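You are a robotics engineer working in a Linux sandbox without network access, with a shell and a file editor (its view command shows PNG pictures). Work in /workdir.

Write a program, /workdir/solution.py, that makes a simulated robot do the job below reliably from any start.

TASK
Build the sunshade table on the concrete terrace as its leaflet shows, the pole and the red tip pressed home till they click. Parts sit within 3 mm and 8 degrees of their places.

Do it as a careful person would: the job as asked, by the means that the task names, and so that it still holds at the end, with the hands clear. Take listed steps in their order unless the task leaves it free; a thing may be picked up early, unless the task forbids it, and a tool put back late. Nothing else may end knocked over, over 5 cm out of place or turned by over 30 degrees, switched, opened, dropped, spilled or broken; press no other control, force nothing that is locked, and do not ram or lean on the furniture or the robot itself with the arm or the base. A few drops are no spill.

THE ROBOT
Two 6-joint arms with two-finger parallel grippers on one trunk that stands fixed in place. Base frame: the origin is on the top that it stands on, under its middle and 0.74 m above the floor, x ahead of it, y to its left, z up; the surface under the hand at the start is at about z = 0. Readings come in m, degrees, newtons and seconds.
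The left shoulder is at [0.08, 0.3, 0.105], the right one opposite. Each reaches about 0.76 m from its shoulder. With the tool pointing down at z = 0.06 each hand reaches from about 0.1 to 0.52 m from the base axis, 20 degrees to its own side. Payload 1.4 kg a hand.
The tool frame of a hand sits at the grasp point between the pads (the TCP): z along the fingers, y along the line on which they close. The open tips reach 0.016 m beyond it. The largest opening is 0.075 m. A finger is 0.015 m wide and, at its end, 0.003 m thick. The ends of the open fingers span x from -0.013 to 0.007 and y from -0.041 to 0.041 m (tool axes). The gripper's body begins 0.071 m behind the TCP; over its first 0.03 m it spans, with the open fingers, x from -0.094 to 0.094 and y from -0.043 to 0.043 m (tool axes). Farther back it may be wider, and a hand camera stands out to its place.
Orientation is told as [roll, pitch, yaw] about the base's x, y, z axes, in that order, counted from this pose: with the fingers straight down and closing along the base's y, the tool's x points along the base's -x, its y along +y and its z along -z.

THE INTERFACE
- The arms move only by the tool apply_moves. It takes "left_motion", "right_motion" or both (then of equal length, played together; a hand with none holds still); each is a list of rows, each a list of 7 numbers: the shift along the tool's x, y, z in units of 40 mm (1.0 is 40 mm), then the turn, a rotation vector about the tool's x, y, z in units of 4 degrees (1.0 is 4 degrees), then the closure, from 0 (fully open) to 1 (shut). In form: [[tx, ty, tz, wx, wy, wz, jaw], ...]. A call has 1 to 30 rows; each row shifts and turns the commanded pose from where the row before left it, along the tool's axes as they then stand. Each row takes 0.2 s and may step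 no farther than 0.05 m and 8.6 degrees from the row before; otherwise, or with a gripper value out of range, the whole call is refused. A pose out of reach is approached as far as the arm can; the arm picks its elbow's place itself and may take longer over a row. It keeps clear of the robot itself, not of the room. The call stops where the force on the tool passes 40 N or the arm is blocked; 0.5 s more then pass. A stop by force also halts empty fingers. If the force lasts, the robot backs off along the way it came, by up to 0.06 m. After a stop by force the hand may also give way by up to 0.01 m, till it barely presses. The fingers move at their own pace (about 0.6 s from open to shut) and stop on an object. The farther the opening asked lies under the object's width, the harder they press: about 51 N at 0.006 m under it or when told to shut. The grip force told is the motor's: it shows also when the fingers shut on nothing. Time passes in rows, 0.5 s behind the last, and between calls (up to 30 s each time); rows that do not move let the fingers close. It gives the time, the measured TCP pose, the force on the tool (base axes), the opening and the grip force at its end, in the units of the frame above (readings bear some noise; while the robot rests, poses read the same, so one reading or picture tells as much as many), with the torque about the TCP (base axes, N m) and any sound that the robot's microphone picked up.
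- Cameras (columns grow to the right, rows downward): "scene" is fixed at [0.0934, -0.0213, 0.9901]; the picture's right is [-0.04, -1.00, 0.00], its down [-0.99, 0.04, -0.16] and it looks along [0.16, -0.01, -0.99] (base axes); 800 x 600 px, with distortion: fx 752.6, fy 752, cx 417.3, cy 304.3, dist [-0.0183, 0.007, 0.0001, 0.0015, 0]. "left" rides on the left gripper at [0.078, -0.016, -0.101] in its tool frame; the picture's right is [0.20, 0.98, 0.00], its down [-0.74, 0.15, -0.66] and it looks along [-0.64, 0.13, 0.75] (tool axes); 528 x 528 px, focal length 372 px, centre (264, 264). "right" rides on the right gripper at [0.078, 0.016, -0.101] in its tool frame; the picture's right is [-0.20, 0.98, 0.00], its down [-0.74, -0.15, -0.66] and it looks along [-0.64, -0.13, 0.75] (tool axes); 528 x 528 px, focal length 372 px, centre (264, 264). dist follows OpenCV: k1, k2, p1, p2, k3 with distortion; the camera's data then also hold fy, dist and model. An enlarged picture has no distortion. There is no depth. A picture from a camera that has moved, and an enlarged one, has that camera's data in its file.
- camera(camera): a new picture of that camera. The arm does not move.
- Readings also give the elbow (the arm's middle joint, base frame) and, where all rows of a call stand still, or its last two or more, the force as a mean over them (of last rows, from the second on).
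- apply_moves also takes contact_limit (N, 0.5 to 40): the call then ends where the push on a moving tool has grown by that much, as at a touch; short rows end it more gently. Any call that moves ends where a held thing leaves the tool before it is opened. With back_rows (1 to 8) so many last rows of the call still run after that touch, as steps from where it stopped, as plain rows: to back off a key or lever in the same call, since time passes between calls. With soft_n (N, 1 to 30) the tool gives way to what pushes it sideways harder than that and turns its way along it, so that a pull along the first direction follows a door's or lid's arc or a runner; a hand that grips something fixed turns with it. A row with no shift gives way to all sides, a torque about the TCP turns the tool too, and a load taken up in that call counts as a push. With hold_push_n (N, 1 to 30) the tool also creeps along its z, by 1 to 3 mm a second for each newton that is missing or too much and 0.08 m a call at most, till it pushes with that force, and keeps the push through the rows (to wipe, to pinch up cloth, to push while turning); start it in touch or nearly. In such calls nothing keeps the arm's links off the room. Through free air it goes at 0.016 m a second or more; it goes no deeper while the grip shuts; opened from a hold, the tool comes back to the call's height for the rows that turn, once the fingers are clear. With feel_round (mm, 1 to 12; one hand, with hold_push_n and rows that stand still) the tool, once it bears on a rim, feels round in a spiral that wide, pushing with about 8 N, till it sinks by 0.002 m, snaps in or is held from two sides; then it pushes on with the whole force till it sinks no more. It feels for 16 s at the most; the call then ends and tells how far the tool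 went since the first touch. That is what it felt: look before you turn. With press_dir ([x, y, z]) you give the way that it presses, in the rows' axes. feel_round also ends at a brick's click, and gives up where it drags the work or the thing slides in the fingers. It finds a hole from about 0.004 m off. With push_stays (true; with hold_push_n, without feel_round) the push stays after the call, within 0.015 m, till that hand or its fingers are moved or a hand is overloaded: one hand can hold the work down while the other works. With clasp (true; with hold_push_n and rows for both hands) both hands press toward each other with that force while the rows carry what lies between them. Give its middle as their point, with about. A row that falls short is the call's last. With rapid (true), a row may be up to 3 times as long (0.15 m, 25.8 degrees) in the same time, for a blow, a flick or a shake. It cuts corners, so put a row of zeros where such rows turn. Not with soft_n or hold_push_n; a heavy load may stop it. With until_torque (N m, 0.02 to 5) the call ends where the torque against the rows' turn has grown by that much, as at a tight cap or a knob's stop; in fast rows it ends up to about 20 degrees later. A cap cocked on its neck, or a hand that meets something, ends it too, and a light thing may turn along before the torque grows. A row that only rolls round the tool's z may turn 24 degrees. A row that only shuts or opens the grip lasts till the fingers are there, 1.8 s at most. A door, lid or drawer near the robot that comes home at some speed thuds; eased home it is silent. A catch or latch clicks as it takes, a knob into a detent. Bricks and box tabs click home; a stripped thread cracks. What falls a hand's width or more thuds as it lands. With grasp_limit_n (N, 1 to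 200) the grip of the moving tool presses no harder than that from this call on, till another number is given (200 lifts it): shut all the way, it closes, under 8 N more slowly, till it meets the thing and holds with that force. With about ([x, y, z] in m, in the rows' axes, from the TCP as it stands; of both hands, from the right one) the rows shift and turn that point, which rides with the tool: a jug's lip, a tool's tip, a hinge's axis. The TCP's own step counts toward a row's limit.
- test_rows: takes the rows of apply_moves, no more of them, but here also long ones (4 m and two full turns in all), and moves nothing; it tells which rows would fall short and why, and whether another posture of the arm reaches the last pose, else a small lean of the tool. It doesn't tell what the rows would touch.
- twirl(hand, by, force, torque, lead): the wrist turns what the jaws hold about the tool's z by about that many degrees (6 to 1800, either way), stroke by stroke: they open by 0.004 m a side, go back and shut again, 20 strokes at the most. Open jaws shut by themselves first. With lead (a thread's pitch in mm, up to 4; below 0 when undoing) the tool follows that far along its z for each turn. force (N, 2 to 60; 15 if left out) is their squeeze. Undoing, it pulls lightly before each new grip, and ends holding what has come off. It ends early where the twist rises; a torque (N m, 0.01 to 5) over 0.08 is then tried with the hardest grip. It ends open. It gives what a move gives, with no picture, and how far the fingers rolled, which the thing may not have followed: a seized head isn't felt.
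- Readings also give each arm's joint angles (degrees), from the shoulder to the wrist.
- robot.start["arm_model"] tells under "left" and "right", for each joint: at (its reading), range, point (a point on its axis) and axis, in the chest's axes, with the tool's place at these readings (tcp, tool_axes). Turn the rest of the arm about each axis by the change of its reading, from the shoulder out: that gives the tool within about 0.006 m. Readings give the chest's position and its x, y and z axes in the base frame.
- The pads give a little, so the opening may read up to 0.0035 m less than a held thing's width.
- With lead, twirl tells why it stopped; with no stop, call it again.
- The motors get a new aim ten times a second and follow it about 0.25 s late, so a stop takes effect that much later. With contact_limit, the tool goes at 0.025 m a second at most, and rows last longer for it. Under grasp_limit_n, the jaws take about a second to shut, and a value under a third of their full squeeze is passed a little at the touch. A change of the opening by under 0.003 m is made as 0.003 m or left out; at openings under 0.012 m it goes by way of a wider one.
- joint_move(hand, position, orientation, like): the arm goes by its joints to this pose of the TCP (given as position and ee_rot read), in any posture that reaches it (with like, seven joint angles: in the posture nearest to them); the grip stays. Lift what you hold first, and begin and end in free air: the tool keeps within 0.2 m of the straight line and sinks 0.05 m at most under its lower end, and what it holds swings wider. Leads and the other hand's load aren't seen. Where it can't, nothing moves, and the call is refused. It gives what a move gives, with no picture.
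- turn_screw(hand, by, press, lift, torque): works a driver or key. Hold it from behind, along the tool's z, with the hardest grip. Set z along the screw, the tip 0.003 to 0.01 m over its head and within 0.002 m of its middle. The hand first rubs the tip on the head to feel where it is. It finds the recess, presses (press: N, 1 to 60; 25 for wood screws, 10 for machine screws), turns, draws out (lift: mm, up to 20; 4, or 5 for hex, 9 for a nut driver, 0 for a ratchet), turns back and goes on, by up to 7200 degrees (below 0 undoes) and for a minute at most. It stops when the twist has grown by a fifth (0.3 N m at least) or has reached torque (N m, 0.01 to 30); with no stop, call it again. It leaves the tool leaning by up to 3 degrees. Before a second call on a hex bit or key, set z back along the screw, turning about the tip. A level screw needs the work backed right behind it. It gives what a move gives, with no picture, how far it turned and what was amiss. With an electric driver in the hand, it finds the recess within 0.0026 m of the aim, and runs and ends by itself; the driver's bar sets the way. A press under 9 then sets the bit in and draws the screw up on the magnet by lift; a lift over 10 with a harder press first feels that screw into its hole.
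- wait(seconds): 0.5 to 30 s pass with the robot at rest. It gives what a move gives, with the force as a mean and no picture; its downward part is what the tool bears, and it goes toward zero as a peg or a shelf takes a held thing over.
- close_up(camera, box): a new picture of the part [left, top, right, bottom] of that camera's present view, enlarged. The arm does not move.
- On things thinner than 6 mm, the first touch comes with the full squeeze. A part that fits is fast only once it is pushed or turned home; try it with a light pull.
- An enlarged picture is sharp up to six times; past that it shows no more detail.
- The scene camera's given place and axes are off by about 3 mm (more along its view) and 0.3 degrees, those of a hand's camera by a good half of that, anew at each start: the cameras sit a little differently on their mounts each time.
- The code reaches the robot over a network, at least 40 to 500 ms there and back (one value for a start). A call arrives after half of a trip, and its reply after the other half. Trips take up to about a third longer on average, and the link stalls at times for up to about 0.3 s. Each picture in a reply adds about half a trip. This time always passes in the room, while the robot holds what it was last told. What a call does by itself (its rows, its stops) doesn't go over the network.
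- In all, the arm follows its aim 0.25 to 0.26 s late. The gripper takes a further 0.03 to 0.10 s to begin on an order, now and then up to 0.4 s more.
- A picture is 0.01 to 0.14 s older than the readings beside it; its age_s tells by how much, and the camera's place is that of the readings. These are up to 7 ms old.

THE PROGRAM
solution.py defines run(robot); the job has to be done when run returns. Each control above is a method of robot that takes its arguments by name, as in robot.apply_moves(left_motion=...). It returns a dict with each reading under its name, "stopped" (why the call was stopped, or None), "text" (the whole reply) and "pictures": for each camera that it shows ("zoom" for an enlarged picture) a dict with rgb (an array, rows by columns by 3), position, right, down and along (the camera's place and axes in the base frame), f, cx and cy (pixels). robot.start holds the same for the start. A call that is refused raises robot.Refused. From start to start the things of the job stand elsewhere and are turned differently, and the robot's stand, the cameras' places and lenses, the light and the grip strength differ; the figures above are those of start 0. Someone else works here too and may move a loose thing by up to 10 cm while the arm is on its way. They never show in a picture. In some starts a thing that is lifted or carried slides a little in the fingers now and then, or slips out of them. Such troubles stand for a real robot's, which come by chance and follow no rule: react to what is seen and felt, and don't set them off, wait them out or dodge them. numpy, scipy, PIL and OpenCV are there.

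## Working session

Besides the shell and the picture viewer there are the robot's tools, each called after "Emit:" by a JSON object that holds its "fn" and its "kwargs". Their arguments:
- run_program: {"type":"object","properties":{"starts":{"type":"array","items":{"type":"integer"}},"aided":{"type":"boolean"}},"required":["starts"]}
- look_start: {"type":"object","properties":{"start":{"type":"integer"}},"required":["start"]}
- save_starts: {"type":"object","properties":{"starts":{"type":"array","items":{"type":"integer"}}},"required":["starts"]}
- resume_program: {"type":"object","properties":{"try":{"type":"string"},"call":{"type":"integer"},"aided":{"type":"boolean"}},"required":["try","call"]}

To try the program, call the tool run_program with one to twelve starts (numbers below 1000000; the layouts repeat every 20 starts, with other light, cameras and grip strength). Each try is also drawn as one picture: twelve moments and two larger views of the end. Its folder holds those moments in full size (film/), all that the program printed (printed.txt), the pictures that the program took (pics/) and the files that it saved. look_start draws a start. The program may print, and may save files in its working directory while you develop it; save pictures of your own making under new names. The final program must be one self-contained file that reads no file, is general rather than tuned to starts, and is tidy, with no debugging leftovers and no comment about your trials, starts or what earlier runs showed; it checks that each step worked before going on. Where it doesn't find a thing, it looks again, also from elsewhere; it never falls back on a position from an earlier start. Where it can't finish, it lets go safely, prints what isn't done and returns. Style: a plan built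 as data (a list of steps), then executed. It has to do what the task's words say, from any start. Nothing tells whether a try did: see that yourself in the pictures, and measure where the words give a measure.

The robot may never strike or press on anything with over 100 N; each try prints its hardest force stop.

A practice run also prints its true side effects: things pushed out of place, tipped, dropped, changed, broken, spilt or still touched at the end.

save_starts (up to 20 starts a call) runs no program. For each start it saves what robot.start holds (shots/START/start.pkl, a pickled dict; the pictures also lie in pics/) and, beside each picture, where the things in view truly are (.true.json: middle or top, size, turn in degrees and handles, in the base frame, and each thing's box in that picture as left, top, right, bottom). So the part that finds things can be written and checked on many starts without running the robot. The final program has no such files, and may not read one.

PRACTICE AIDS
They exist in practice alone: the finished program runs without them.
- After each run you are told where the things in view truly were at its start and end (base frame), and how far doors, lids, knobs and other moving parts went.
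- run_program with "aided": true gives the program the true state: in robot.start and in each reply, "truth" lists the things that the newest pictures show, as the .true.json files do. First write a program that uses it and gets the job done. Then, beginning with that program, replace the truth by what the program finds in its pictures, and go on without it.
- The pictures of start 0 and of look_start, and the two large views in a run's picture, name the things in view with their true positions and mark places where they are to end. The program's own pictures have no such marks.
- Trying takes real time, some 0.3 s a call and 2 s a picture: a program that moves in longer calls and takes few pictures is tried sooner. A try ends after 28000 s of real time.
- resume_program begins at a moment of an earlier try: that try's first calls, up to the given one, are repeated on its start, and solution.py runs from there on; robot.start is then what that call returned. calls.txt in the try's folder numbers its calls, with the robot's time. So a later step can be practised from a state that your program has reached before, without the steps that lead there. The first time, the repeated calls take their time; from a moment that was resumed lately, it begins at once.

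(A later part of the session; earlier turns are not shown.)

```bash
cd /workdir && cat src/80_build*
```

```text
# ---------------------------------------------------------------- building

ATTEMPTS = 8


class Builder:
    """Carries out the steps of the plan."""

    def __init__(self, robot):
        self.bench = Bench(robot)
        self.room, self.finder, self.planner = self.bench.room, Finder(self.bench), Planner(self.bench)
        self.gauge = Gauge(self.bench, self.finder)
        self.misses, self.placed = 0, None

    def holder(self):
        return next((arm for arm in self.room.arms if arm.held), None)

    def clear_off(self, arm):
        """Rises straight up till the hand and what it holds are clear of everything."""
        tools = shift(z=np.arange(0, 170, 6) * MM) @ arm.tool
        q = arm.solve(tools)
        reachable = np.logical_and.accumulate(arm.chain.slack(q) > 1 * DEG)
        best = np.argmax(np.minimum(self.room.gap(arm, q), 12 * MM) + reachable)
        if not best:
            return
        if arm.held:
            left = arm.glide(tools[best], arm.in_hand[:3, 3], 1.2 * MM, 10 * MM, wriggles=3)
        else:
            left = arm.glide(tools[best], across=2.5 * MM, step=15 * MM)
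        if left > 6 * MM:
            raise Trouble('the %s hand does not come free' % arm.hand)

    def grip(self, pick):
        """Takes hold of a part, after a last look at it."""
        arm, part = pick.arm, pick.part
        part.pose = pick.part_pose
        grasp = inverse(part.pose) @ pick.tool
        width, rise = grip_width(part.shape, grasp), self.planner.headroom(part, part.pose, pick.tool)
        self.bench.rest(self.room.other(arm))
        arm.open(width + max(pick.spread, SPREADS[0]))
        self.room.travel(arm, arm.solve(shift(z=rise) @ pick.tool))
        if not self.gauge.before_grip(arm, part):
            part.lose()
            raise Trouble('the %s is no longer where it was' % part.name)
        if pick.spread < SPREADS[0]:
            arm.open(width + pick.spread)
        goal = part.pose @ grasp
        lowest = (carry(goal, FINGER[:, :3])[:, 2] - FINGER[:, 3]).min() - self.bench.ground(part.middle)
        goal = shift(z=max(0, 0.8 * MM - lowest)) @ goal
        across = min(1.5 * MM, pick.spread / 6)
        arm.settle(shift(z=arm.tool[2, 3] - goal[2, 3]) @ goal, across=across)
        left = arm.glide(goal, across=across, step=12 * MM)
        if left > 4 * MM:
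            raise Trouble('the hand does not get down to the %s' % part.name)
        with suppress(Trouble):
            arm.shut(part.kind.squeeze)
        log('  gripped', arm.hand, 'width %.1f of %.1f' % (arm.width / MM, width / MM), 'left %.1f' % (left / MM))  #D
        if not 0.85 * width - 2.5 * MM < arm.width < width + 3 * MM:
            arm.open(width + pick.spread)
            raise Trouble('the fingers did not close on the %s' % part.name)
        part.pose = pose(place=-arm.tool[:3, 1] * (inverse(arm.tool) @ part.pose @ shift(z=grasp[2, 3]))[1, 3]) @ part.pose
        arm.hold(part)

    def let_go(self, arm, frame):
        """Opens the fingers a little and draws back; the part is then expected at a pose."""
        part = arm.held
        arm.relax(-TOUCH if part.kind is TIP else 0)
        arm.open(arm.width + 13 * MM)
        part.pose = frame
        self.clear_off(arm)

    def lay_down(self, arm, wanted=None):
        """Puts the held part down: at the pose wanted if it can, else wherever it goes best."""
        part = arm.held
        frame, lift = self.planner.drop_off(arm, wanted)
        self.room.travel(arm, arm.solve(shift(z=30 * MM) @ lift @ frame @ inverse(arm.in_hand)))
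        with suppress(Trouble):
            self.gauge.in_fingers(arm)
        goal, foot = lift @ frame @ inverse(arm.in_hand), arm.in_hand[:3, 3]
        slotted = part.kind is POLE and frame[2, 2] > 0.7
        arm.settle(shift(z=20 * MM) @ goal, foot)
        left = arm.glide(shift(z=-2 * MM) @ goal, foot, (2 - slotted) * MM, 4 * MM, wriggles=slotted)
        if slotted and left > 8 * MM:
            raise Trouble('the pole does not go back into its stand')
        self.let_go(arm, frame)

    def take(self, pick):
        """Picks a part up, and lays it down again if the pick is to that end."""
        self.misses = 0
        self.grip(pick)
        self.clear_off(pick.arm)
        self.gauge.in_fingers(pick.arm)
        if pick.stop is not None:
            self.lay_down(pick.arm, pick.stop)

    def fetch(self, step):
        """Gets a step's part into a hand in such a way that it can be built in."""
        for _ in range(4):
            self.take(self.planner.plan(self.finder.survey(step.kind), step))
            if self.holder():
                return
        raise Trouble('the %s does not come to lie as it should' % step.kind.name)

    def insert(self, arm, step):
        """Lines the held part up with its seat and lowers it."""
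        part, helper = arm.held, self.room.other(arm)
        frame = self.planner.release(arm, step)
        hover = (POLE_TOP if step.on_pole else DECK) + HOVER

        def tool_for(height):
            return shift(z=height - frame[2, 3]) @ frame @ inverse(arm.in_hand)

        self.bench.rest(helper)
        self.room.travel(arm, arm.solve(tool_for(hover)))
        arm.settle(tool_for(hover), arm.in_hand[:3, 3])
        heights = hover + 25 * MM, hover, (hover + frame[2, 3]) / 2, frame[2, 3]
        self.gauge.line_up(arm, step, [arm.solve(tool_for(height)) for height in heights])
        entry = (arm.in_hand @ shift(z=hover - HOVER - step.mouth * MM))[:3, 3]
        arm.settle(tool_for(hover), entry, 1 * MM, 0.7 * DEG)
        arm.glide(tool_for(step.mouth * MM + 5 * MM), entry, 1 * MM, 5 * MM)
        lead = min(7, 0.6 * (step.mouth - step.seat[1])) * MM
        left = (  #D
        arm.glide(tool_for(step.mouth * MM - lead), entry, 0.6 * MM, 2 * MM, wriggles=1 if step.press else 2)
        )  #D
        log('  entered, left %.1f' % (left / MM))  #D
        self.gauge.check_entry(arm, step)
        if step.press and leverage(arm, arm.q) < PRESS_LEVER:
            self.press(arm, step.press)
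        else:
            line = shift(*-arm.miss(tool_for(frame[2, 3]), entry)[0][:2])
            stride = (6 if step.on_pole else 2) * MM
            left = arm.glide(line @ tool_for(frame[2, 3]), entry, 0.8 * MM, stride, wriggles=0 if step.press else 3)
        log('  lowered, left %.1f' % (left / MM), 'drop %.0f' % (frame[2, 3] / MM - step.seat[1]), 'lever %.0f' % (leverage(arm, arm.q) / MM))  #D
        self.placed = part
        self.let_go(arm, shift(z=step.seat[1] * MM - frame[2, 3]) @ frame)

    def press(self, arm, most):
        arm.shut(200)
        arm.held.clicked = arm.press(arm.in_hand[:3, 3], most)

    def press_from_above(self, part, step):
        """Takes a part that stands loose in its seat with the hand that can push best, and presses it."""
        self.bench.rest()
        pick = self.planner.plan_press(part)
        self.grip(pick)
        log('  lever %.0f' % (leverage(pick.arm, pick.arm.q) / MM))  #D
        self.press(pick.arm, 39)
        self.let_go(pick.arm, self.bench.terrace.pose @ seat_of(step))

    def check(self, part, step):
        """Sees to it that a part let go at its seat sits there, pressed home if need be; then it counts as built."""
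        off = np.eye(4) if part.clicked else self.gauge.inspect(part, step)
        if off is None:
            expected = part.pose
            part.lose()
            try:
                self.finder.survey(part.kind)
            finally:
                self.placed, part.pose = (part, expected) if part.pose is None else (None, part.pose)
            raise Trouble('the %s is not seen at its seat' % part.name)
        if step.press and not part.clicked and upright(off):
            self.press_from_above(part, step)
            if not part.clicked:
                raise Trouble('the %s has not clicked' % part.name)
        self.placed = None
        if not part.clicked and not seated(off, part.kind):
            self.take(self.planner.plan([part], step))
            raise Trouble('the %s did not sit as it should' % part.name)
        true_seat(part)  #D
        part.seat = seat_of(step) @ spin(heading(off[:, 0]))
        part.pose = self.bench.terrace.pose @ part.seat

    def review(self):
        """Takes the topmost part off again if a canopy has been turned since it was built in."""
        self.bench.rest()
        built, turned = self.bench.built(), self.gauge.turned_canopies()
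        if turned:
            built[-1].seat = None
            self.take(self.planner.plan(built[-1:], PLAN[len(built) - 1]))
            if self.holder() and turned[0] is not built[-1]:
                self.lay_down(self.holder())
            raise Trouble('the %s has been turned and is done anew' % turned[0].name)

    def attempt(self, step):
        """Carries a step on from where it stands; after two misses with one grasp, the part is taken anew."""
        arm = self.holder()
        if arm and (self.misses > 1 or arm.held.kind is not step.kind):
            self.lay_down(arm)
        elif arm:
            self.bench.rest()
            self.bench.follow_terrace()
        if not self.holder() and not self.placed:
            self.review()
            self.fetch(step)
        if self.holder():
            self.misses += 1
            self.insert(self.holder(), step)
        self.check(self.placed, step)

    def free_hand(self, arm, step):
        """Gets a hand into free air after a trouble; a part that has clicked or is stuck is left where it is."""
        part = arm.held
        with suppress(Trouble):
            arm.send([arm.aim] * 3)
            if part and arm.width < 0.5 * grip_width(part.shape, inverse(arm.in_hand)):
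                part.lose()
                arm.open(20 * MM)
            elif part and arm.clicked:
                part.clicked, self.placed = True, part
            if not arm.held or part is not self.placed:
                return self.clear_off(arm)
        if not arm.held:
            arm.open(arm.width + 8 * MM)
            return self.clear_off(arm)
        off = inverse(self.bench.terrace.pose @ seat_of(step)) @ part.pose
        entered = norm(off[:2, 3]) < 8 * MM and off[2, 3] < (step.mouth - step.seat[1]) * MM
        if entered or part is self.placed or part.lowest() < self.bench.ground(part.middle) + 15 * MM:
            self.placed = part if entered else self.placed
            self.let_go(arm, part.pose)

    def to_do(self):
        return PLAN[len(self.bench.built()):]

    def build(self):
        """Carries out the steps of the plan in their order, with several attempts at each."""
        attempts = Counter()
        while self.to_do() and attempts[self.to_do()[0].name] < ATTEMPTS:
            step = self.to_do()[0]
            self.planner.whim = attempts[step.name]
            attempts[step.name] += 1
            try:
                log('=====', step.name)  #D
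                self.attempt(step)
            except (Trouble, ValueError) as trouble:
                print('%s: %s' % (step.name, trouble))
                log('TROUBLE', trouble if isinstance(trouble, Trouble) else traceback.format_exc())  #D
                for arm in self.room.arms:
                    with suppress(Trouble):
                        self.free_hand(arm, step)

    def finish(self):
        """Puts down what a hand still holds, takes both hands away from the work and tells what isn't done."""
        arm, turned = self.holder(), []
        with suppress(Exception):
            if arm:
                self.lay_down(arm)
        with suppress(Exception):
            self.bench.rest()
            turned = self.gauge.turned_canopies()
        faults = [step.name for step in self.to_do()] + ['turning the %s true' % part.name for part in turned]
        print('Not done: ' + '; '.join(faults) if faults else 'The sunshade table is built.')


def run(robot):
    builder = Builder(robot)
    try:
        builder.bench.prepare()
        builder.build()
    except Exception as trouble:
        print('Cannot go on:', trouble)
        log(traceback.format_exc())  #D
    builder.finish()
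```

```bash
cd /workdir && cat src/30_vision* src/40_chain*
```

```text
# ---------------------------------------------------------------- pictures

class View:
    """A picture with its camera's pose in the base frame; white is the camera's colour cast."""

    def __init__(self, picture, frame, white=np.ones(3)):
        self.rgb, self.pose, self.white = np.asarray(picture['rgb']), frame, white
        self.focal, self.centre = picture['f'], np.array([picture['cx'], picture['cy']]) - 0.5
        if picture.get('dist') is not None:
            lens, ideal = (np.array([[self.focal, 0, self.centre[0]], [0, fy, self.centre[1]], [0, 0, 1]])
                           for fy in (picture.get('fy', self.focal), self.focal))
            self.rgb = cv2.undistort(self.rgb, lens, np.array(picture['dist']), None, ideal)
        self.size = np.array(self.rgb.shape[1::-1])
        tone = cv2.GaussianBlur(np.log(self.rgb.astype('f4') + 40), (0, 0), 0.7)
        self.tone = 2 * tone - tone.mean(2, keepdims=True)
        self.maps = {}

    @property
    def eye(self):
        return self.pose[:3, 3]

    def pixels(self, points):
        local = (points - self.eye) @ self.pose[:3, :3]
        return local[..., :2] / np.maximum(local[..., 2:], MM) * self.focal + self.centre

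    def grain(self, points):
        """The pixels, one at least, to the smallest detail that the shapes get right at these points."""
        return max(1.0, 0.3 * MM * self.focal / np.median(norm(points - self.eye)))

    def on_level(self, pixel, z):
        """Where the ray through a pixel meets the level at height z."""
        ray = self.pose[:3, :3] @ np.r_[pixel - self.centre, self.focal]
        return self.eye + ray * (z - self.eye[2]) / min(ray[2], -1e-6)

    def shows(self, points, blockers):
        pixels = self.pixels(points)
        seen = ((pixels > 3) & (pixels < self.size - 4)).all(1)
        for blocker in blockers:
            seen[seen] = ~blocker.hides(self.eye, points[seen])
        return seen

    def outline(self, thing, blockers):
        """The thing's edges in sight: points, their normals in the picture, and their kinds."""
        edges = thing.shape.edges(carry(inverse(thing.pose), self.eye[None])[0])
        points = carry(thing.pose, edges[:, :3])
        along = self.pixels(points + 0.1 * MM * edges[:, 3:6] @ thing.pose[:3, :3].T) - self.pixels(points)
        long_enough = norm(along) > 0.03 * MM * self.focal / norm(points - self.eye)
        seen = self.shows(points, blockers) & long_enough
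        return points[seen], unit(along[seen])[:, ::-1] * [1, -1], edges[seen, 6]

    def coloured(self, thing, blockers):
        """The thing's surface points in sight, by colour."""
        bands = [(name, carry(thing.pose, points)) for name, points in thing.shape.colours]
        return [(name, points[self.shows(points, blockers)]) for name, points in bands]

    def likeness(self, colour):
        """For each pixel, from 0 to 1, how well it goes with a colour of the kit."""
        if colour not in self.maps:
            rgb = cv2.GaussianBlur(self.rgb, (0, 0), 0.8) / (255 * self.white)
            hue, depth, light = cv2.split(cv2.cvtColor(rgb.astype('f4'), cv2.COLOR_RGB2HSV))
            middle, spread, least, most = COLOURS[colour]
            self.maps[colour] = np.clip(np.minimum.reduce([
                (spread - abs(wrap(hue - middle, 360))) / 6, (depth - least) / (0.3 * least + 0.02),
                (most - depth) / 0.08, (light - 0.14) / 0.08]) + 0.5, 0, 1)
        return self.maps[colour]

    def edginess(self, shrink):
        """For eight directions, how near each pixel of a shrunk picture lies to such an edge."""
        if shrink not in self.maps:
            small = cv2.resize(self.tone, None, fx=1 / shrink, fy=1 / shrink, interpolation=cv2.INTER_AREA)
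            gx, gy = cv2.Sobel(small, -1, 1, 0) / 8, cv2.Sobel(small, -1, 0, 1) / 8
            xx, xy, yy = (gx * gx).sum(2), (gx * gy).sum(2), (gy * gy).sum(2)
            layers = []
            for angle in np.arange(8) * np.pi / 8:
                c, s = float(np.cos(angle)), float(np.sin(angle))
                across = np.clip(c * c * xx + 2 * c * s * xy + s * s * yy, 0, xx + yy)
                lead = np.maximum(np.sqrt(across) - 1.5 * np.sqrt(xx + yy - across), 0)
                layers.append(cv2.GaussianBlur(np.tanh(lead / 0.03), (0, 0), 1.0))
            self.maps[shrink] = np.array(layers) - 0.5 * np.mean(layers, 0)
        return self.maps[shrink]

    def match(self, points, normals, thin, reach):
        """Looks across each expected edge: where the picture's edge is, and how clear it is."""
        pixels, offsets = self.pixels(points), np.arange(-reach - 2, reach + 2.01, 0.5)
        line = pixels[:, None] + offsets[:, None] * normals[:, None]
        aside = (normals[:, ::-1] * [-1, 1])[:, None]
        tone = sum(cv2.remap(self.tone, (line + k * aside).astype('f4'), None, cv2.INTER_LINEAR,
                             borderMode=cv2.BORDER_REPLICATE) for k in (-1.5, 0, 1.5)) / 3
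        grey = tone.mean(2)
        before, after = grey[:, :-8] - grey[:, 4:-4], grey[:, 8:] - grey[:, 4:-4]
        groove = np.where(np.minimum(before, after) > 0, 3.5 * (before + after), 0)
        strength = np.where(thin[:, None] > 0, groove, norm(tone[:, 6:-2] - tone[:, 2:-6]))
        a, b, c, offsets = strength[:, :-2], strength[:, 1:-1], strength[:, 2:], offsets[5:-5]
        merit = np.where((b >= a) & (b > c) & (b > 0.04), np.tanh(b / 0.2), 0)
        best = np.arange(len(points)), (merit * np.exp(-1.4 * (offsets / reach) ** 2)).argmax(1)
        between = np.clip((a - c)[best] / np.minimum((a - 2 * b + c)[best], -1e-6), -1, 1) / 4
        return pixels + (offsets[best[1]] + between)[:, None] * normals, merit[best]


def look_up(layers, pixels, *layer):
    """Values of a map at pixels; 0 outside it."""
    x, y = np.moveaxis(np.rint(pixels).astype(int), -1, 0)
    height, width = layers.shape[-2:]
    inside = (x >= 0) & (x < width) & (y >= 0) & (y < height)
    return layers[(*layer, y.clip(0, height - 1), x.clip(0, width - 1))] * inside


def directions(normals):
    """Each edge's direction, one of eight, and a weight by which rare directions count for more."""
    layer = np.rint(heading(normals) / (np.pi / 8)).astype(int) % 8
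    weight = np.bincount(layer)[layer] ** -0.5
    return layer, weight * len(weight) / (weight.sum() + 1e-9)


def lattice(step, spans, axes=np.eye(3)):
    """Shifts in steps, up to the spans either way along three axes (columns)."""
    ticks = [np.arange(-(span // step), span // step + 1) * step for span in spans]
    return np.transpose(combine(*ticks)) @ axes.T, step


def search(views, things, poses, shifts, blockers):
    """Tries a thing at each pose with each shift, any further things with it; gives (score, pose), best first."""
    moves, step = shifts
    riding = [np.eye(4) if thing.pose is None else inverse(things[0].pose) @ thing.pose for thing in things]
    found = []
    for frame in poses:
        trial = [Thing(thing.name, thing.shape, frame @ offset) for thing, offset in zip(things, riding)]
        sums, counts = np.zeros((2, len(moves))), np.full((2, 1), 12.0)
        for view in views:
            shrink = int(np.clip(step * view.focal / norm(trial[0].middle - view.eye) / 1.6, 1, 6))
            for thing in trial:
                points, normals, thin = view.outline(thing, trial + blockers)
                keep = np.flatnonzero(thin == 0)
                keep = keep[::1 + len(keep) // 120]
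                layer, weight = directions(normals[keep])
                pixels = (view.pixels(points[keep] + moves[:, None]) + 0.5) / shrink - 0.5
                sums[0] += look_up(view.edginess(shrink), pixels, layer) @ weight
                counts[0] += len(keep)
                for colour, points in view.coloured(thing, trial + blockers):
                    points = points[::1 + len(points) // 40]
                    sums[1] += 0.5 * look_up(view.likeness(colour), view.pixels(points + moves[:, None])).sum(1)
                    counts[1] += len(points)
        score = (sums / counts).sum(0) - 0.04 * (norm(moves) / (norm(moves).max() + MM)) ** 2
        found.append((score.max(), pose(place=moves[score.argmax()]) @ frame))
    return sorted(found, key=lambda entry: -entry[0])


Play = namedtuple('Play', 'items frame sigma')


def play(items, frame, shift_mm, turn_deg):
    """Lets views or things move together by about so much, along and round a frame's axes."""
    return Play(items, frame.copy(), np.r_[np.ones(3) * shift_mm * MM, np.ones(3) * turn_deg * DEG] + 1e-7)


def fit(views, things, plays, blockers, reaches=(6, 4, 3, 2)):
    """Moves what has play till the things' edges lie on the pictures'; gives the moves' covariance."""
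    starts = [[item.pose for item in p.items] for p in plays]
    stiffness = np.concatenate([p.sigma for p in plays]) ** -2
    x = np.zeros(len(stiffness))
    for reach in reaches:
        pairs = []
        for view in views:
            for thing in things:
                points, normals, thin = view.outline(thing, blockers)
                if len(points):
                    grain = view.grain(points)
                    pairs.append((view, thing, carry(inverse(thing.pose), points), normals / grain,
                                  *view.match(points, normals, thin, round(reach * grain))))
        for _ in range(4):
            normal, pull = np.diag(stiffness), stiffness * x
            for view, thing, local, normals, seen, merit in pairs:
                points = carry(thing.pose, local)
                pixels, depth = view.pixels(points), (points - view.eye) @ view.pose[:3, 2]
                error = ((pixels - seen) * normals).sum(1)
                slope = np.c_[view.focal * normals, ((view.centre - pixels) * normals).sum(1)]
                slope = slope / depth[:, None] @ view.pose[:3, :3].T
                rows = np.zeros((len(points), len(x)))
                for i, p in enumerate(plays):
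                    sign = (thing in p.items) - (view in p.items)
                    if sign:
                        way = sign * slope @ p.frame[:3, :3]
                        rows[:, 6 * i:6 * i + 6] = np.c_[way, np.cross(carry(inverse(p.frame), points), way)]
                weight = merit / (1 + (error / (0.35 * reach)) ** 2) ** 2
                # An outline may look a little swollen or shrunk, which tells nothing about its distance.
                outward = np.sign(((pixels - view.pixels(thing.middle)) * normals).sum(1))
                swell = rows.T @ (weight * outward) / (weight.sum() + 10)
                weighted = (rows - np.outer(outward, swell)).T * weight
                normal += weighted @ rows
                pull += weighted @ error
            x -= np.linalg.solve(normal, pull)
            moved = {}
            for p, first, move in zip(plays, starts, x.reshape(-1, 6)):
                for item, frame in zip(p.items, first):
                    moved[item] = item.pose = p.frame @ twist(move) @ inverse(p.frame) @ moved.get(item, frame)
    return np.linalg.inv(normal)


def support(views, thing, blockers, slack=0.5 * MM):
    """The shares of a thing's edges and colours that the pictures bear out, and its edges in sight."""
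    edges, colours = [np.zeros(0)], [np.zeros(0)]
    for view in views:
        points, normals, thin = view.outline(thing, blockers)
        if len(points):
            allowed = np.maximum(0.8, slack * view.focal / norm(points - view.eye))
            seen, merit = view.match(points, normals, thin, int(np.median(allowed)) + 2)
            edges.append(directions(normals)[1] * np.minimum(2 * merit, 1) * (norm(seen - view.pixels(points)) < allowed))
        colours += [look_up(view.likeness(name), view.pixels(spots)) for name, spots in view.coloured(thing, blockers)]
    edges, colours = np.concatenate(edges), np.concatenate(colours)
    return edges.sum() / max(len(edges), 1), colours.sum() / max(len(colours), 1), len(edges)


# ---------------------------------------------------------------- arms

class Chain:
    """An arm's kinematics.  Joints: azimuth, three pitches, side swing and roll."""

    def __init__(self, start, hand):
        model, used = start['arm_model'][hand], [0, 1, 3, 4, 5, 6]
        chest = pose(np.transpose(start['chest axes']), start['chest position'])
        point = carry(chest, np.array(model['point'])[used])
        axis = np.array(model['axis'])[used] @ chest[:3, :3].T
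        tool = chest @ pose(turn(turn_of(np.transpose(model['tool_axes']))), model['tcp'])
        wrist = point[4] + axis[4] * np.dot(point[5] - point[4], axis[4])
        self.foot = np.r_[point[0, :2], point[1, 2]]
        self.ledge = norm(point[1] - self.foot)
        self.links = norm(np.diff([point[1], point[2], point[3], wrist], axis=0))
        self.reach = (tool[:3, 3] - wrist) @ tool[:3, :3] * [1, 0, 1]
        self.home = self.joints(tool)
        sense = np.sign((self.jacobian(self.home)[3:].T * axis).sum(1))
        travel = (np.array(model['range']) - np.array(model['at'])[:, None])[used] * DEG
        self.low, self.high = np.sort(self.home[:, None] + sense[:, None] * travel).T
        self.low[[2, 5]], self.high[5] = (12 * DEG, -112 * DEG), 112 * DEG

    def frames(self, q):
        """Frames at the shoulder, elbow, forearm's end, wrist and TCP, each with z along its link."""
        plane = about(2, q[..., 0])
        place, out = self.foot + plane[..., 0] * self.ledge, []
        for i, length in enumerate(self.links):
            axes = plane @ about(1, q[..., 1:i + 2].sum(-1))
            out.append(pose(axes, place))
            place = place + axes[..., 2] * length
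        axes = axes @ about(0, q[..., 4])
        out.append(pose(axes, place))
        axes = axes @ about(2, q[..., 5])
        return out + [pose(axes, place + axes @ self.reach)]

    def tool(self, q):
        return self.frames(q)[-1]

    def joints(self, tool):
        """The joint angles for tool poses; the elbow is straight where they lie too far."""
        wrist = tool[..., :3, 3] - tool[..., :3, :3] @ self.reach - self.foot
        azimuth = heading(wrist)
        axes = about(2, -azimuth) @ tool[..., :3, :3]
        side = -np.arcsin(np.clip(axes[..., 1, 2], -1, 1))
        pitch = np.arctan2(axes[..., 0, 2], axes[..., 2, 2]) % (2 * np.pi)
        roll = np.arctan2(axes[..., 1, 0], axes[..., 1, 1])
        a, b, c = self.links
        out = norm(wrist[..., :2]) - self.ledge - c * np.sin(pitch)
        up = wrist[..., 2] - c * np.cos(pitch)
        elbow = np.arccos(np.clip((out ** 2 + up ** 2 - a * a - b * b) / (2 * a * b), -1, 1))
        lean = np.arctan2(out, up) - np.arctan2(b * np.sin(elbow), a + b * np.cos(elbow))
        return np.stack([azimuth, lean, elbow, pitch - lean - elbow, side, roll], -1)

    def jacobian(self, q):
        shoulder, elbow, forearm, wrist, tool = self.frames(q)
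        axes = np.array([EZ] + [shoulder[:3, 1]] * 3 + [wrist[:3, 0], wrist[:3, 2]])
        points = np.array([self.foot] + [f[:3, 3] for f in (shoulder, elbow, forearm, wrist, wrist)])
        return np.vstack([np.cross(axes, tool[:3, 3] - points).T, axes.T])

    def slack(self, q):
        """How far the joint that is nearest to an end of its range lies from it."""
        return np.minimum(q - self.low, self.high - q).min(-1)

    def outreach(self, q):
        """How far the wrist lies before the arm's own axis; near that axis the arm swings about."""
        return self.ledge + np.sin(np.cumsum(q[..., 1:4], -1)) @ self.links

    def usable(self, q, care=1):
        """Whether postures keep off the joints' ends, full stretch and the arm's own axis."""
        spare = np.minimum.reduce([self.slack(q), q[..., 1] + 52 * DEG, 77 * DEG - abs(q[..., 4])])
        return (spare > care * 7 * DEG) & (self.outreach(q) > 0.085 + care * 0.015)
```

```bash
cd /workdir && cat src/42_arm* src/50_room*
```

```text
def ball_row(a, b, radius, spacing):
    """Balls from a to b, all in mm."""
    n = int(np.ceil(norm(np.subtract(b, a)) / spacing)) + 1
    return np.c_[np.linspace(a, b, n), np.full(n, radius)] * MM


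JAW = 75 * MM
PADS = shift(z=9 * MM)
FINGER = np.vstack([ball_row((back + r, r, z), (front - r, r, z), r, 1.5 * r + 3) for z, back, front, r in (
    (14, -8, 7, 2), (9, -12, 7, 2.6), (2, -18, 7, 3.4), (-6, -25, 7.5, 4.2), (-16, -34, 8, 5.2),
    (-28, -47, 9, 7), (-41, -68, 9, 9.5), (-57, -96, 10, 13))])
PALM = np.vstack([ball_row((-81, y, -71), (-3, y, -71), 14, 20) for y in (-29, 0, 29)] + [
    ball_row((-45, 0, -105), (-45, 0, -180), 32, 25), ball_row((-72, 0, -100), (-72, 0, -100), 24, 1),
    ball_row((-10, 0, -125), (66, 0, -116), 10, 13)])
LINKS = (ball_row((0, 0, 70), (0, 0, 264), 40, 45),
         np.vstack([ball_row((-5, 0, -5), (-45, 0, 5), 52, 50), ball_row((-58, 0, 25), (0, 0, 252), 38, 40)]),
         np.vstack([ball_row((0, 0, 30), (0, 0, 30), 38, 1), ball_row((-35, 0, 74), (-62, 0, 74), 36, 30)]))
# The fingers, and their ends most of all, may come closer to the work than the rest of an arm.
NIMBLE = np.r_[np.ones(sum(map(len, LINKS)) + len(PALM) + 1), np.tile(np.where(FINGER[:, 2] > 0, 6, 2.5), 2)]
STIFFNESS = np.array([80, 80, 80, 10, 10, 10])
BACKLASH = 0.14 * DEG
TOUCH = 2.0
WRIGGLES = 2.5, 3.5, 5
# Expected size of an arm's errors: base pose, joint zeros, camera mount, backlash.
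DOUBT = np.r_[np.array([15, 8, 8]) * MM, np.full(3, 1 * DEG), np.array([0.6, 0.5, 0.5, 4, 3, 3]) * DEG,
              np.full(3, 2 * MM), np.full(3, 0.2 * DEG), 0.4]


class Arm:
    """One arm: turns readings into true poses, and true poses into rows."""

    def __init__(self, robot, hand):
        self.robot, self.hand, self.chain = robot, hand, Chain(robot.start, hand)
        self.aim = self.reading = tool_reading(robot.start, hand)
        self.bracket = inverse(self.reading) @ camera_reading(robot.start['pictures'][hand])
        self.q = self.chain.joints(self.reading)
        self.column = ball_row((0, 0, -60), (0, 0, 5), 58, 70) + np.r_[self.chain.foot, 0]
        self.lag, self.closure, self.width, self.wrench = 0.0, 0.0, JAW, np.zeros(6)
        self.held, self.in_hand, self.clicked = None, None, False
        self.white, self.sightings, self.drift, self.stops = np.ones(3), [], np.eye(4), []
        self.believe(np.zeros(len(DOUBT)))

    def believe(self, errors):
        self.errors, self.base = errors, twist(errors[:6])
        self.offsets, self.mount = errors[6:12], self.bracket @ twist(errors[12:18])

    def calibrate(self, camera, pivot, covariance):
        """Adds a camera pose measured round a pivot, and fits the arm's errors to all such."""
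        noise = np.diag(np.r_[np.full(3, 0.4 * MM), np.full(3, 0.08 * DEG)] ** 2)
        weight = np.linalg.cholesky(np.linalg.inv(covariance + noise)).T
        self.sightings.append((self.q, self.lag, camera, pivot, weight))
        q, lag, camera, pivot, weight = map(np.array, zip(*self.sightings))

        def misfit(x):
            self.believe(x * DOUBT)
            off = inverse(pivot) @ self.tool_at(q, lag) @ self.mount @ inverse(camera) @ pivot
            return np.r_[(weight @ np.c_[off[:, :3, 3], turn_of(off[:, :3, :3])][..., None]).ravel(), x]

        self.drift = np.eye(4)
        self.believe(DOUBT * least_squares(misfit, self.errors / DOUBT, loss='soft_l1', f_scale=2, max_nfev=12).x)

    def frames(self, q, lag=0.0):
        q = q + self.offsets + np.multiply.outer(lag * (1 + self.errors[18]), np.eye(6)[0])
        return [self.drift @ self.base @ frame for frame in self.chain.frames(q)]

    def tool_at(self, q, lag=0.0):
        return self.frames(q, lag)[-1]

    @property
    def tool(self):
        return self.tool_at(self.q, self.lag)

    def solve(self, tool):
        return self.chain.joints(inverse(self.drift @ self.base) @ tool) - self.offsets

    def balls(self, q, width, load=np.zeros((0, 3))):
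        """Centres and radii of balls round the arm, and round a load's points in the tool's frame."""
        frames, finger = self.frames(q), FINGER + [0, width / 2, 0, 0]
        camera = np.r_[self.mount[:3, 3] - 13 * MM * self.mount[:3, 2], 20 * MM]
        hand = np.vstack([PALM, camera, finger, finger * [1, -1, 1, 1], np.c_[load, np.zeros(len(load))]])
        groups = [*zip(frames, LINKS), (frames[-1], hand)]
        return (np.concatenate([carry(frame, balls[:, :3]) for frame, balls in groups], -2),
                np.concatenate([balls[:, 3] for _, balls in groups]))

    def load(self):
        return carry(self.in_hand, self.held.shape.skin) if self.held else np.zeros((0, 3))

    def body(self, q=None):
        centres, radii = self.balls(self.q if q is None else q, self.width)
        return Balls(np.vstack([np.c_[centres, radii], self.column]))

    def note(self, reading):
        q = self.chain.joints(reading)
        self.lag = np.clip(self.lag + self.q[0] - q[0], -BACKLASH, BACKLASH)
        self.reading, self.q = reading, q
        if self.held:
            self.held.pose = self.tool @ self.in_hand

    def hold(self, thing):
        self.held, self.in_hand = thing, inverse(self.tool) @ thing.pose

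    def look(self, point=None, span=None):
        """A picture from the hand's camera once it is still, enlarged round a point if one is given."""
        for _ in range(3):
            before, whole = self.reading, View(self.robot.start['pictures'][self.hand], self.tool @ self.mount)
            picture = photograph(self.robot, self.hand, whole, point, span)
            self.note(camera_reading(picture) @ inverse(self.bracket))
            if norm((self.reading - before)[:3, 3]) < 0.8 * MM and abs(self.reading - before).max() < 0.5 * DEG:
                break
        return View(picture, self.tool @ self.mount, self.white)

    def trust(self, view):
        """Takes a fitted view of its own camera as the truth about where the hand is just now."""
        self.drift = view.pose @ inverse(self.tool @ self.mount) @ self.drift

    def send(self, aims, **options):
        """Plays rows that lead the commanded pose through the aims, which are in the readings' terms."""
        for first in range(0, len(aims), 30):
            path = np.array([self.aim, *aims[first:first + 30]])
            steps = inverse(path[:-1]) @ path[1:]
            rows = np.c_[steps[:, :3, 3] / 0.04, turn_of(steps[:, :3, :3]) / (4 * DEG), np.full(len(steps), self.closure)]
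            try:
                reply = self.robot.apply_moves(**{self.hand + '_motion': rows.tolist()}, **options)
            except self.robot.Refused as refusal:
                raise Trouble('the %s arm refused a move: %s' % (self.hand, refusal))
            self.aim, self.width = path[-1], reply[self.hand + '_grip_width']
            self.wrench = np.r_[reply[self.hand + '_wrist_force'], reply[self.hand + '_ft_torque']]
            self.clicked |= any(sound in reply['text'].lower() for sound in ('click', 'snap'))
            self.note(tool_reading(reply, self.hand))
            heard(reply)  #D
            if reply['stopped'] or 'out of reach' in reply['text']:
                self.aim = self.reading
                self.stops.append(self.q)
                raise Trouble('the %s arm was stopped: %s' % (self.hand, reply['stopped'] or 'out of reach'))

    def straight(self, aim, pace=20 * MM):
        """Aims that take the commanded pose straight to the last of them."""
        move, swing = aim[:3, 3] - self.aim[:3, 3], turn_of(self.aim[:3, :3].T @ aim[:3, :3])
        n = 1 + int(max(norm(move) / pace, norm(swing) / (5 * DEG)))
        share = np.arange(1, n + 1)[:, None] / n
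        return pose(self.aim[:3, :3] @ turn(share * swing), self.aim[:3, 3] + share * move)

    def nudge(self, move, swing=np.zeros(3), point=np.zeros(3), pace=10 * MM):
        """Shifts the commanded pose and turns it about a point of the tool's frame."""
        pivot = pose(place=carry(self.aim, point[None])[0])
        self.send(self.straight(pivot @ twist(np.r_[move, swing]) @ inverse(pivot) @ self.aim, pace))

    def miss(self, goal, point):
        """What a point of the tool's frame lacks of where a goal pose has it, and the turn that the tool lacks."""
        return carry(goal - self.tool, point[None])[0], turn_of(goal[:3, :3] @ self.tool[:3, :3].T)

    def settle(self, goal, point=np.zeros(3), across=1.5 * MM, askew=1 * DEG):
        """Goes to a pose through free air, and works off what the soft joints leave of the move."""
        for count in range(7):
            move, swing = self.miss(goal, point)
            if norm(move[:2]) < across and abs(move[2]) < 3 * MM and norm(swing) < askew:
                break
            gain = 0.75 if count else 1
            self.nudge(gain * move, gain * swing * (norm(swing) > 0.7 * askew), point)

    def glide(self, goal, point=np.zeros(3), across=1 * MM, step=6 * MM, wriggles=0):
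        """Goes up or down to a pose in steps, each only while a point of the tool keeps to the plumb line.

        Gives the height that is left: more than a millimetre or so if something is in the way.
        A held part that sticks in a close fit is wriggled, up to so many times at one place.
        """
        way = np.sign(self.miss(goal, point)[0][2])
        least, unanswered, waited, tried = np.inf, 0.0, 0, 0
        for _ in range(200):
            move, swing = self.miss(goal, point)
            left = way * move[2]
            trace('glide', move / MM, swing / DEG, self.wrench[:3])  #D
            if left < least - 0.7 * MM:
                least, unanswered = left, 0.0
            if left < 1 * MM:
                break
            resistance = -way * self.wrench[2] - way
            if unanswered > 22 * MM or resistance > (4 if unanswered > 5 * MM else 8):
                self.relax(way * TOUCH)
                if left < 3 * MM or tried == wriggles:
                    break
                self.wriggle(point, way * WRIGGLES[tried])
                move, unanswered, tried = self.miss(goal, point)[0], 0.0, tried + 1
                log('  wriggled from %.1f to' % (left / MM), move / MM)  #D
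                if way * move[2] < left - 1.5 * MM:
                    goal, tried = shift(*-move[:2]) @ goal, 0
                continue
            waited = 0 if norm(move[:2]) < across * (1 + 0.15 * waited) else waited + 1
            advance = 0 if waited else np.clip(left, 1.5 * MM, step)
            unanswered += advance
            self.nudge(np.r_[0.75 * move[:2], way * advance], 0.3 * swing * (norm(swing) > 0.7 * DEG), point)
        return left

    def straining(self, aim, wrenches):
        """Aims, from a given one, at which the soft joints give the tool so much more force and torque."""
        return self.chain.tool(self.chain.joints(aim) + wrenches @ self.chain.jacobian(self.q) / STIFFNESS)

    def pushing(self, aim, forces, point):
        return self.straining(aim, np.concatenate([forces, np.cross(self.reading[:3, :3] @ point, forces)], -1))

    def relax(self, push=0.0):
        """Takes the strain out of the joints, but for a push up or down, so that the hand stays put when it comes free."""
        for _ in range(3):
            self.send([self.aim] * 4)
            trace('relax', self.wrench[:3], self.wrench[3:] * 10, self.tool[:3, 3] / MM)  #D
            excess = self.wrench + push * np.eye(6)[2]
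            self.send(self.straight(self.straining(self.aim, 0.9 * excess)))
            if norm(excess[:3]) < 5:
                break

    def wriggle(self, point, push):
        """Pushes a point of the tool up or down with a force that leans every way in turn."""
        beat = np.arange(1, 23)
        lean = 0.65 * abs(push) * np.clip(np.minimum(beat - 1, 22 - beat) / 3, 0, 1)
        more = (push - np.sign(push) * TOUCH) * np.minimum(beat / 3, 1)
        self.send(self.pushing(self.aim, np.c_[lean * np.cos(beat * np.pi / 4), lean * np.sin(beat * np.pi / 4), more], point))
        self.relax(np.sign(push) * TOUCH)

    def press(self, point, most):
        """Presses a point of the tool straight down, harder and harder till something clicks; tells whether it did."""
        slack, start = self.straining(self.aim, self.wrench * [0.5, 0.5, 1, 0.5, 0.5, 0.5]), self.tool[2, 3]
        for force in np.arange(6, most + 1, 3):
            self.send(self.straight(self.pushing(slack, -force * EZ, point), 4 * MM))
            trace('press', force, self.tool[:3, 3] / MM, self.wrench[:3])  #D
            if self.clicked or self.tool[2, 3] < start - 18 * MM:
                break
        self.relax(-TOUCH)
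        return self.clicked

    def follow(self, route):
        """Goes through free air by a list of joint angles."""
        qs = np.vstack([np.linspace(a, b, 2 + int(abs(b - a).max() / (0.3 * DEG)))[1:]
                        for a, b in zip(route, route[1:])])
        tools = self.chain.tool(qs)
        steps = inverse(tools[:-1]) @ tools[1:]
        effort = np.maximum(norm(steps[:, :3, 3]) / (28 * MM), norm(turn_of(steps[:, :3, :3])) / (5.5 * DEG))
        effort = np.r_[0, np.cumsum(effort)]
        inner = np.linspace(0, effort[-1], 3 + int(effort[-1]))[1:-1]
        marks = np.r_[inner[0] / 2, inner, (inner[-1] + effort[-1]) / 2]
        self.drift = np.eye(4)
        aims = tools[np.searchsorted(effort, marks)]
        self.send([*self.straight(aims[0]), *aims[1:], tools[-1]])

    def open(self, width):
        self.held, self.closure = None, np.clip(1 - width / JAW, 0, 1)
        self.send([self.aim])

    def shut(self, force):
        self.closure, self.clicked = 1.0, False
        self.send([self.aim], grasp_limit_n=force)


def photograph(robot, camera, whole, point, span):
    """A camera's picture; with a point, the part of its whole view that spans so much round it."""
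    if point is not None:
        half = max(whole.size[0] / 12, 0.5 * span * whole.focal / norm(point - whole.eye))
        half = np.minimum(half * whole.size / whole.size[1], whole.size / 2)
        middle = np.clip(whole.pixels(point), half, whole.size - half)
        box = [int(v) for v in np.r_[middle - half, middle + half]]
        return robot.close_up(camera=camera, box=box)['pictures']['zoom']
    return robot.camera(camera=camera)['pictures'][camera]


# ---------------------------------------------------------------- planning

LEVER = np.array([0.4, 0.4, 0.35, 0.28, 0.2, 0.1])
SIGHT = unit(np.array([0, -0.38, 1]))


class Room:
    """What the arms have to keep clear of, and ways through it."""

    def __init__(self, arms):
        self.arms, self.fixed, self.parts, self.bounds = arms, [], [], []
        self.random = np.random.default_rng(0)

    def things(self):
        return self.fixed + [part for part in self.parts if part.pose is not None]

    def blockers(self):
        return self.things() + [arm.body() for arm in self.arms]

    def other(self, arm):
        return self.arms[1 - self.arms.index(arm)]

    def gap(self, arm, q, width=None, load=None, skip=(), close=(), partner=None):
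        """The arm's clearance at each of the joint angles q: from things, itself and the other arm.

        close are things that the fingers may all but touch.
        partner is a list of joint angles that the other arm may have; left out, it stays as it is.
        """
        centres, radii = arm.balls(q, arm.width if width is None else width, arm.load() if load is None else load)
        low, high = centres.min((0, 1)), centres.max((0, 1))
        reach = ((low + high)[None, None] / 2, norm(high - low) / 2 + 80 * MM)
        nimble = np.r_[NIMBLE, np.ones(len(radii) - len(NIMBLE))]
        gaps = [thing.gap(centres, radii, nimble if thing in close else 1) for thing in self.things() + self.bounds
                if thing is not arm.held and thing not in skip and thing.gap(*reach)[0] < 10 * MM]
        coarse = np.flatnonzero((radii > 12 * MM) | (np.arange(len(radii)) % 6 == 0))
        centres, radii = centres[:, coarse], radii[coarse]
        other = self.other(arm)
        for angles in [other.q] if partner is None else partner:
            body = other.body(angles)
            keep = (body.radii > 12 * MM) | (np.arange(len(body.radii)) % 6 == 0)
            gaps.append(apart(centres, radii, body.centres[keep], body.radii[keep]) - 15 * MM)
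        upper, hand = len(LINKS[0]), sum(map(len, LINKS))
        for near in (centres[:, :upper], radii[:upper] + 6 * MM), (arm.column[:, :3], arm.column[:, 3] + 30 * MM):
            gaps.append(3 * apart(centres[:, hand:], radii[hand:], *near))
        return np.min([*gaps, arm.chain.outreach(q) - 45 * MM], 0)

    def route(self, arm, goal, margin):
        """A list of joint angles that leads the arm to the goal, by two trees that grow together."""
        ends = np.array([arm.q, goal])
        spare = self.gap(arm, ends) - 3 * MM

        def free(a, b):
            q = np.linspace(a, b, 2 + int(norm((b - a) * LEVER) / (10 * MM)))
            need = np.minimum(margin, (spare + 0.15 * norm((q[:, None] - ends) * LEVER)).min(1))
            return q, np.logical_and.accumulate(self.gap(arm, q) >= need)

        def grow(tree, target):
            near = min(tree, key=lambda way: norm((way[-1] - target) * LEVER))
            q, clear = free(near[-1], target)
            if clear.sum() > 2 or clear.all():
                tree.append(near + [target if clear.all() else q[clear][-2]])
            return clear.all()

        trees = [[ends[0]]], [[ends[1]]]
        low, high = arm.chain.low + 8 * DEG, arm.chain.high - 8 * DEG
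        joined = grow(trees[0], goal)
        for count in range(500):
            if joined:
                break
            spread = min(0.05 + 0.004 * count, 0.3) / LEVER
            target = ends[0] + self.random.random() * (goal - ends[0]) + self.random.normal(0, spread)
            grow(trees[count % 2], np.clip(target, low, high))
            joined = grow(trees[1 - count % 2], trees[count % 2][-1][-1])
        if not joined:
            raise Trouble('no free way for the %s arm' % arm.hand)
        way = trees[0][-1] + trees[1][-1][-2::-1]
        for _ in range(25 if len(way) > 2 else 0):
            i, j = np.sort(self.random.choice(len(way) - 1, 2, replace=False))
            a, b = (way[k] + self.random.random() * (way[k + 1] - way[k]) for k in (i, j))
            if free(a, b)[1].all():
                way = way[:i + 1] + [a, b] + way[j + 1:]
        return way

    def travel(self, arm, goal, margin=18 * MM):
        if abs(goal - arm.q).max() > 1.5 * DEG:
            arm.follow(self.route(arm, goal, margin))

    def outlooks(self, arm, point, distances, margin, partner=None):
        """Free joint angles from which the hand's camera sees a point past the fingers, and its poses."""
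        yaw, pitch, side, roll = self.random.uniform((-90, 85, -55, -110), (90, 205, 55, 110), (30000, 4)).T * DEG
        axes = about(2, heading(point - arm.chain.foot) + yaw) @ about(1, pitch) @ about(0, side) @ about(2, roll)
        axes = axes @ arm.mount[:3, :3]
        cameras = pose(axes, point - self.random.uniform(*distances, (len(axes), 1)) * (axes @ SIGHT))
        q = arm.solve(cameras @ inverse(arm.mount))
        keep = np.flatnonzero(arm.chain.usable(q) & (cameras[:, 2, 3] > point[2] + 10 * MM))
        if len(keep):
            cells = np.rint(4 * unit(cameras[keep, :3, 3] - point) + 4).astype(int) @ [81, 9, 1]
            keep = keep[np.argsort(np.bincount(cells)[cells] * self.random.random(len(keep)))[:700]]
            keep = keep[self.gap(arm, q[keep], partner=partner) > margin]
        return q[keep], cameras[keep]


def apart(centres, radii, others, other_radii):
    """The least clearance of each set of balls from other balls."""
    squares = ((centres ** 2).sum(-1)[..., None] + (others ** 2).sum(-1)[..., None, :]
               - 2 * centres @ np.swapaxes(others, -1, -2))
    return (np.sqrt(np.maximum(squares, 0)) - radii[:, None] - other_radii).min((-2, -1))
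```

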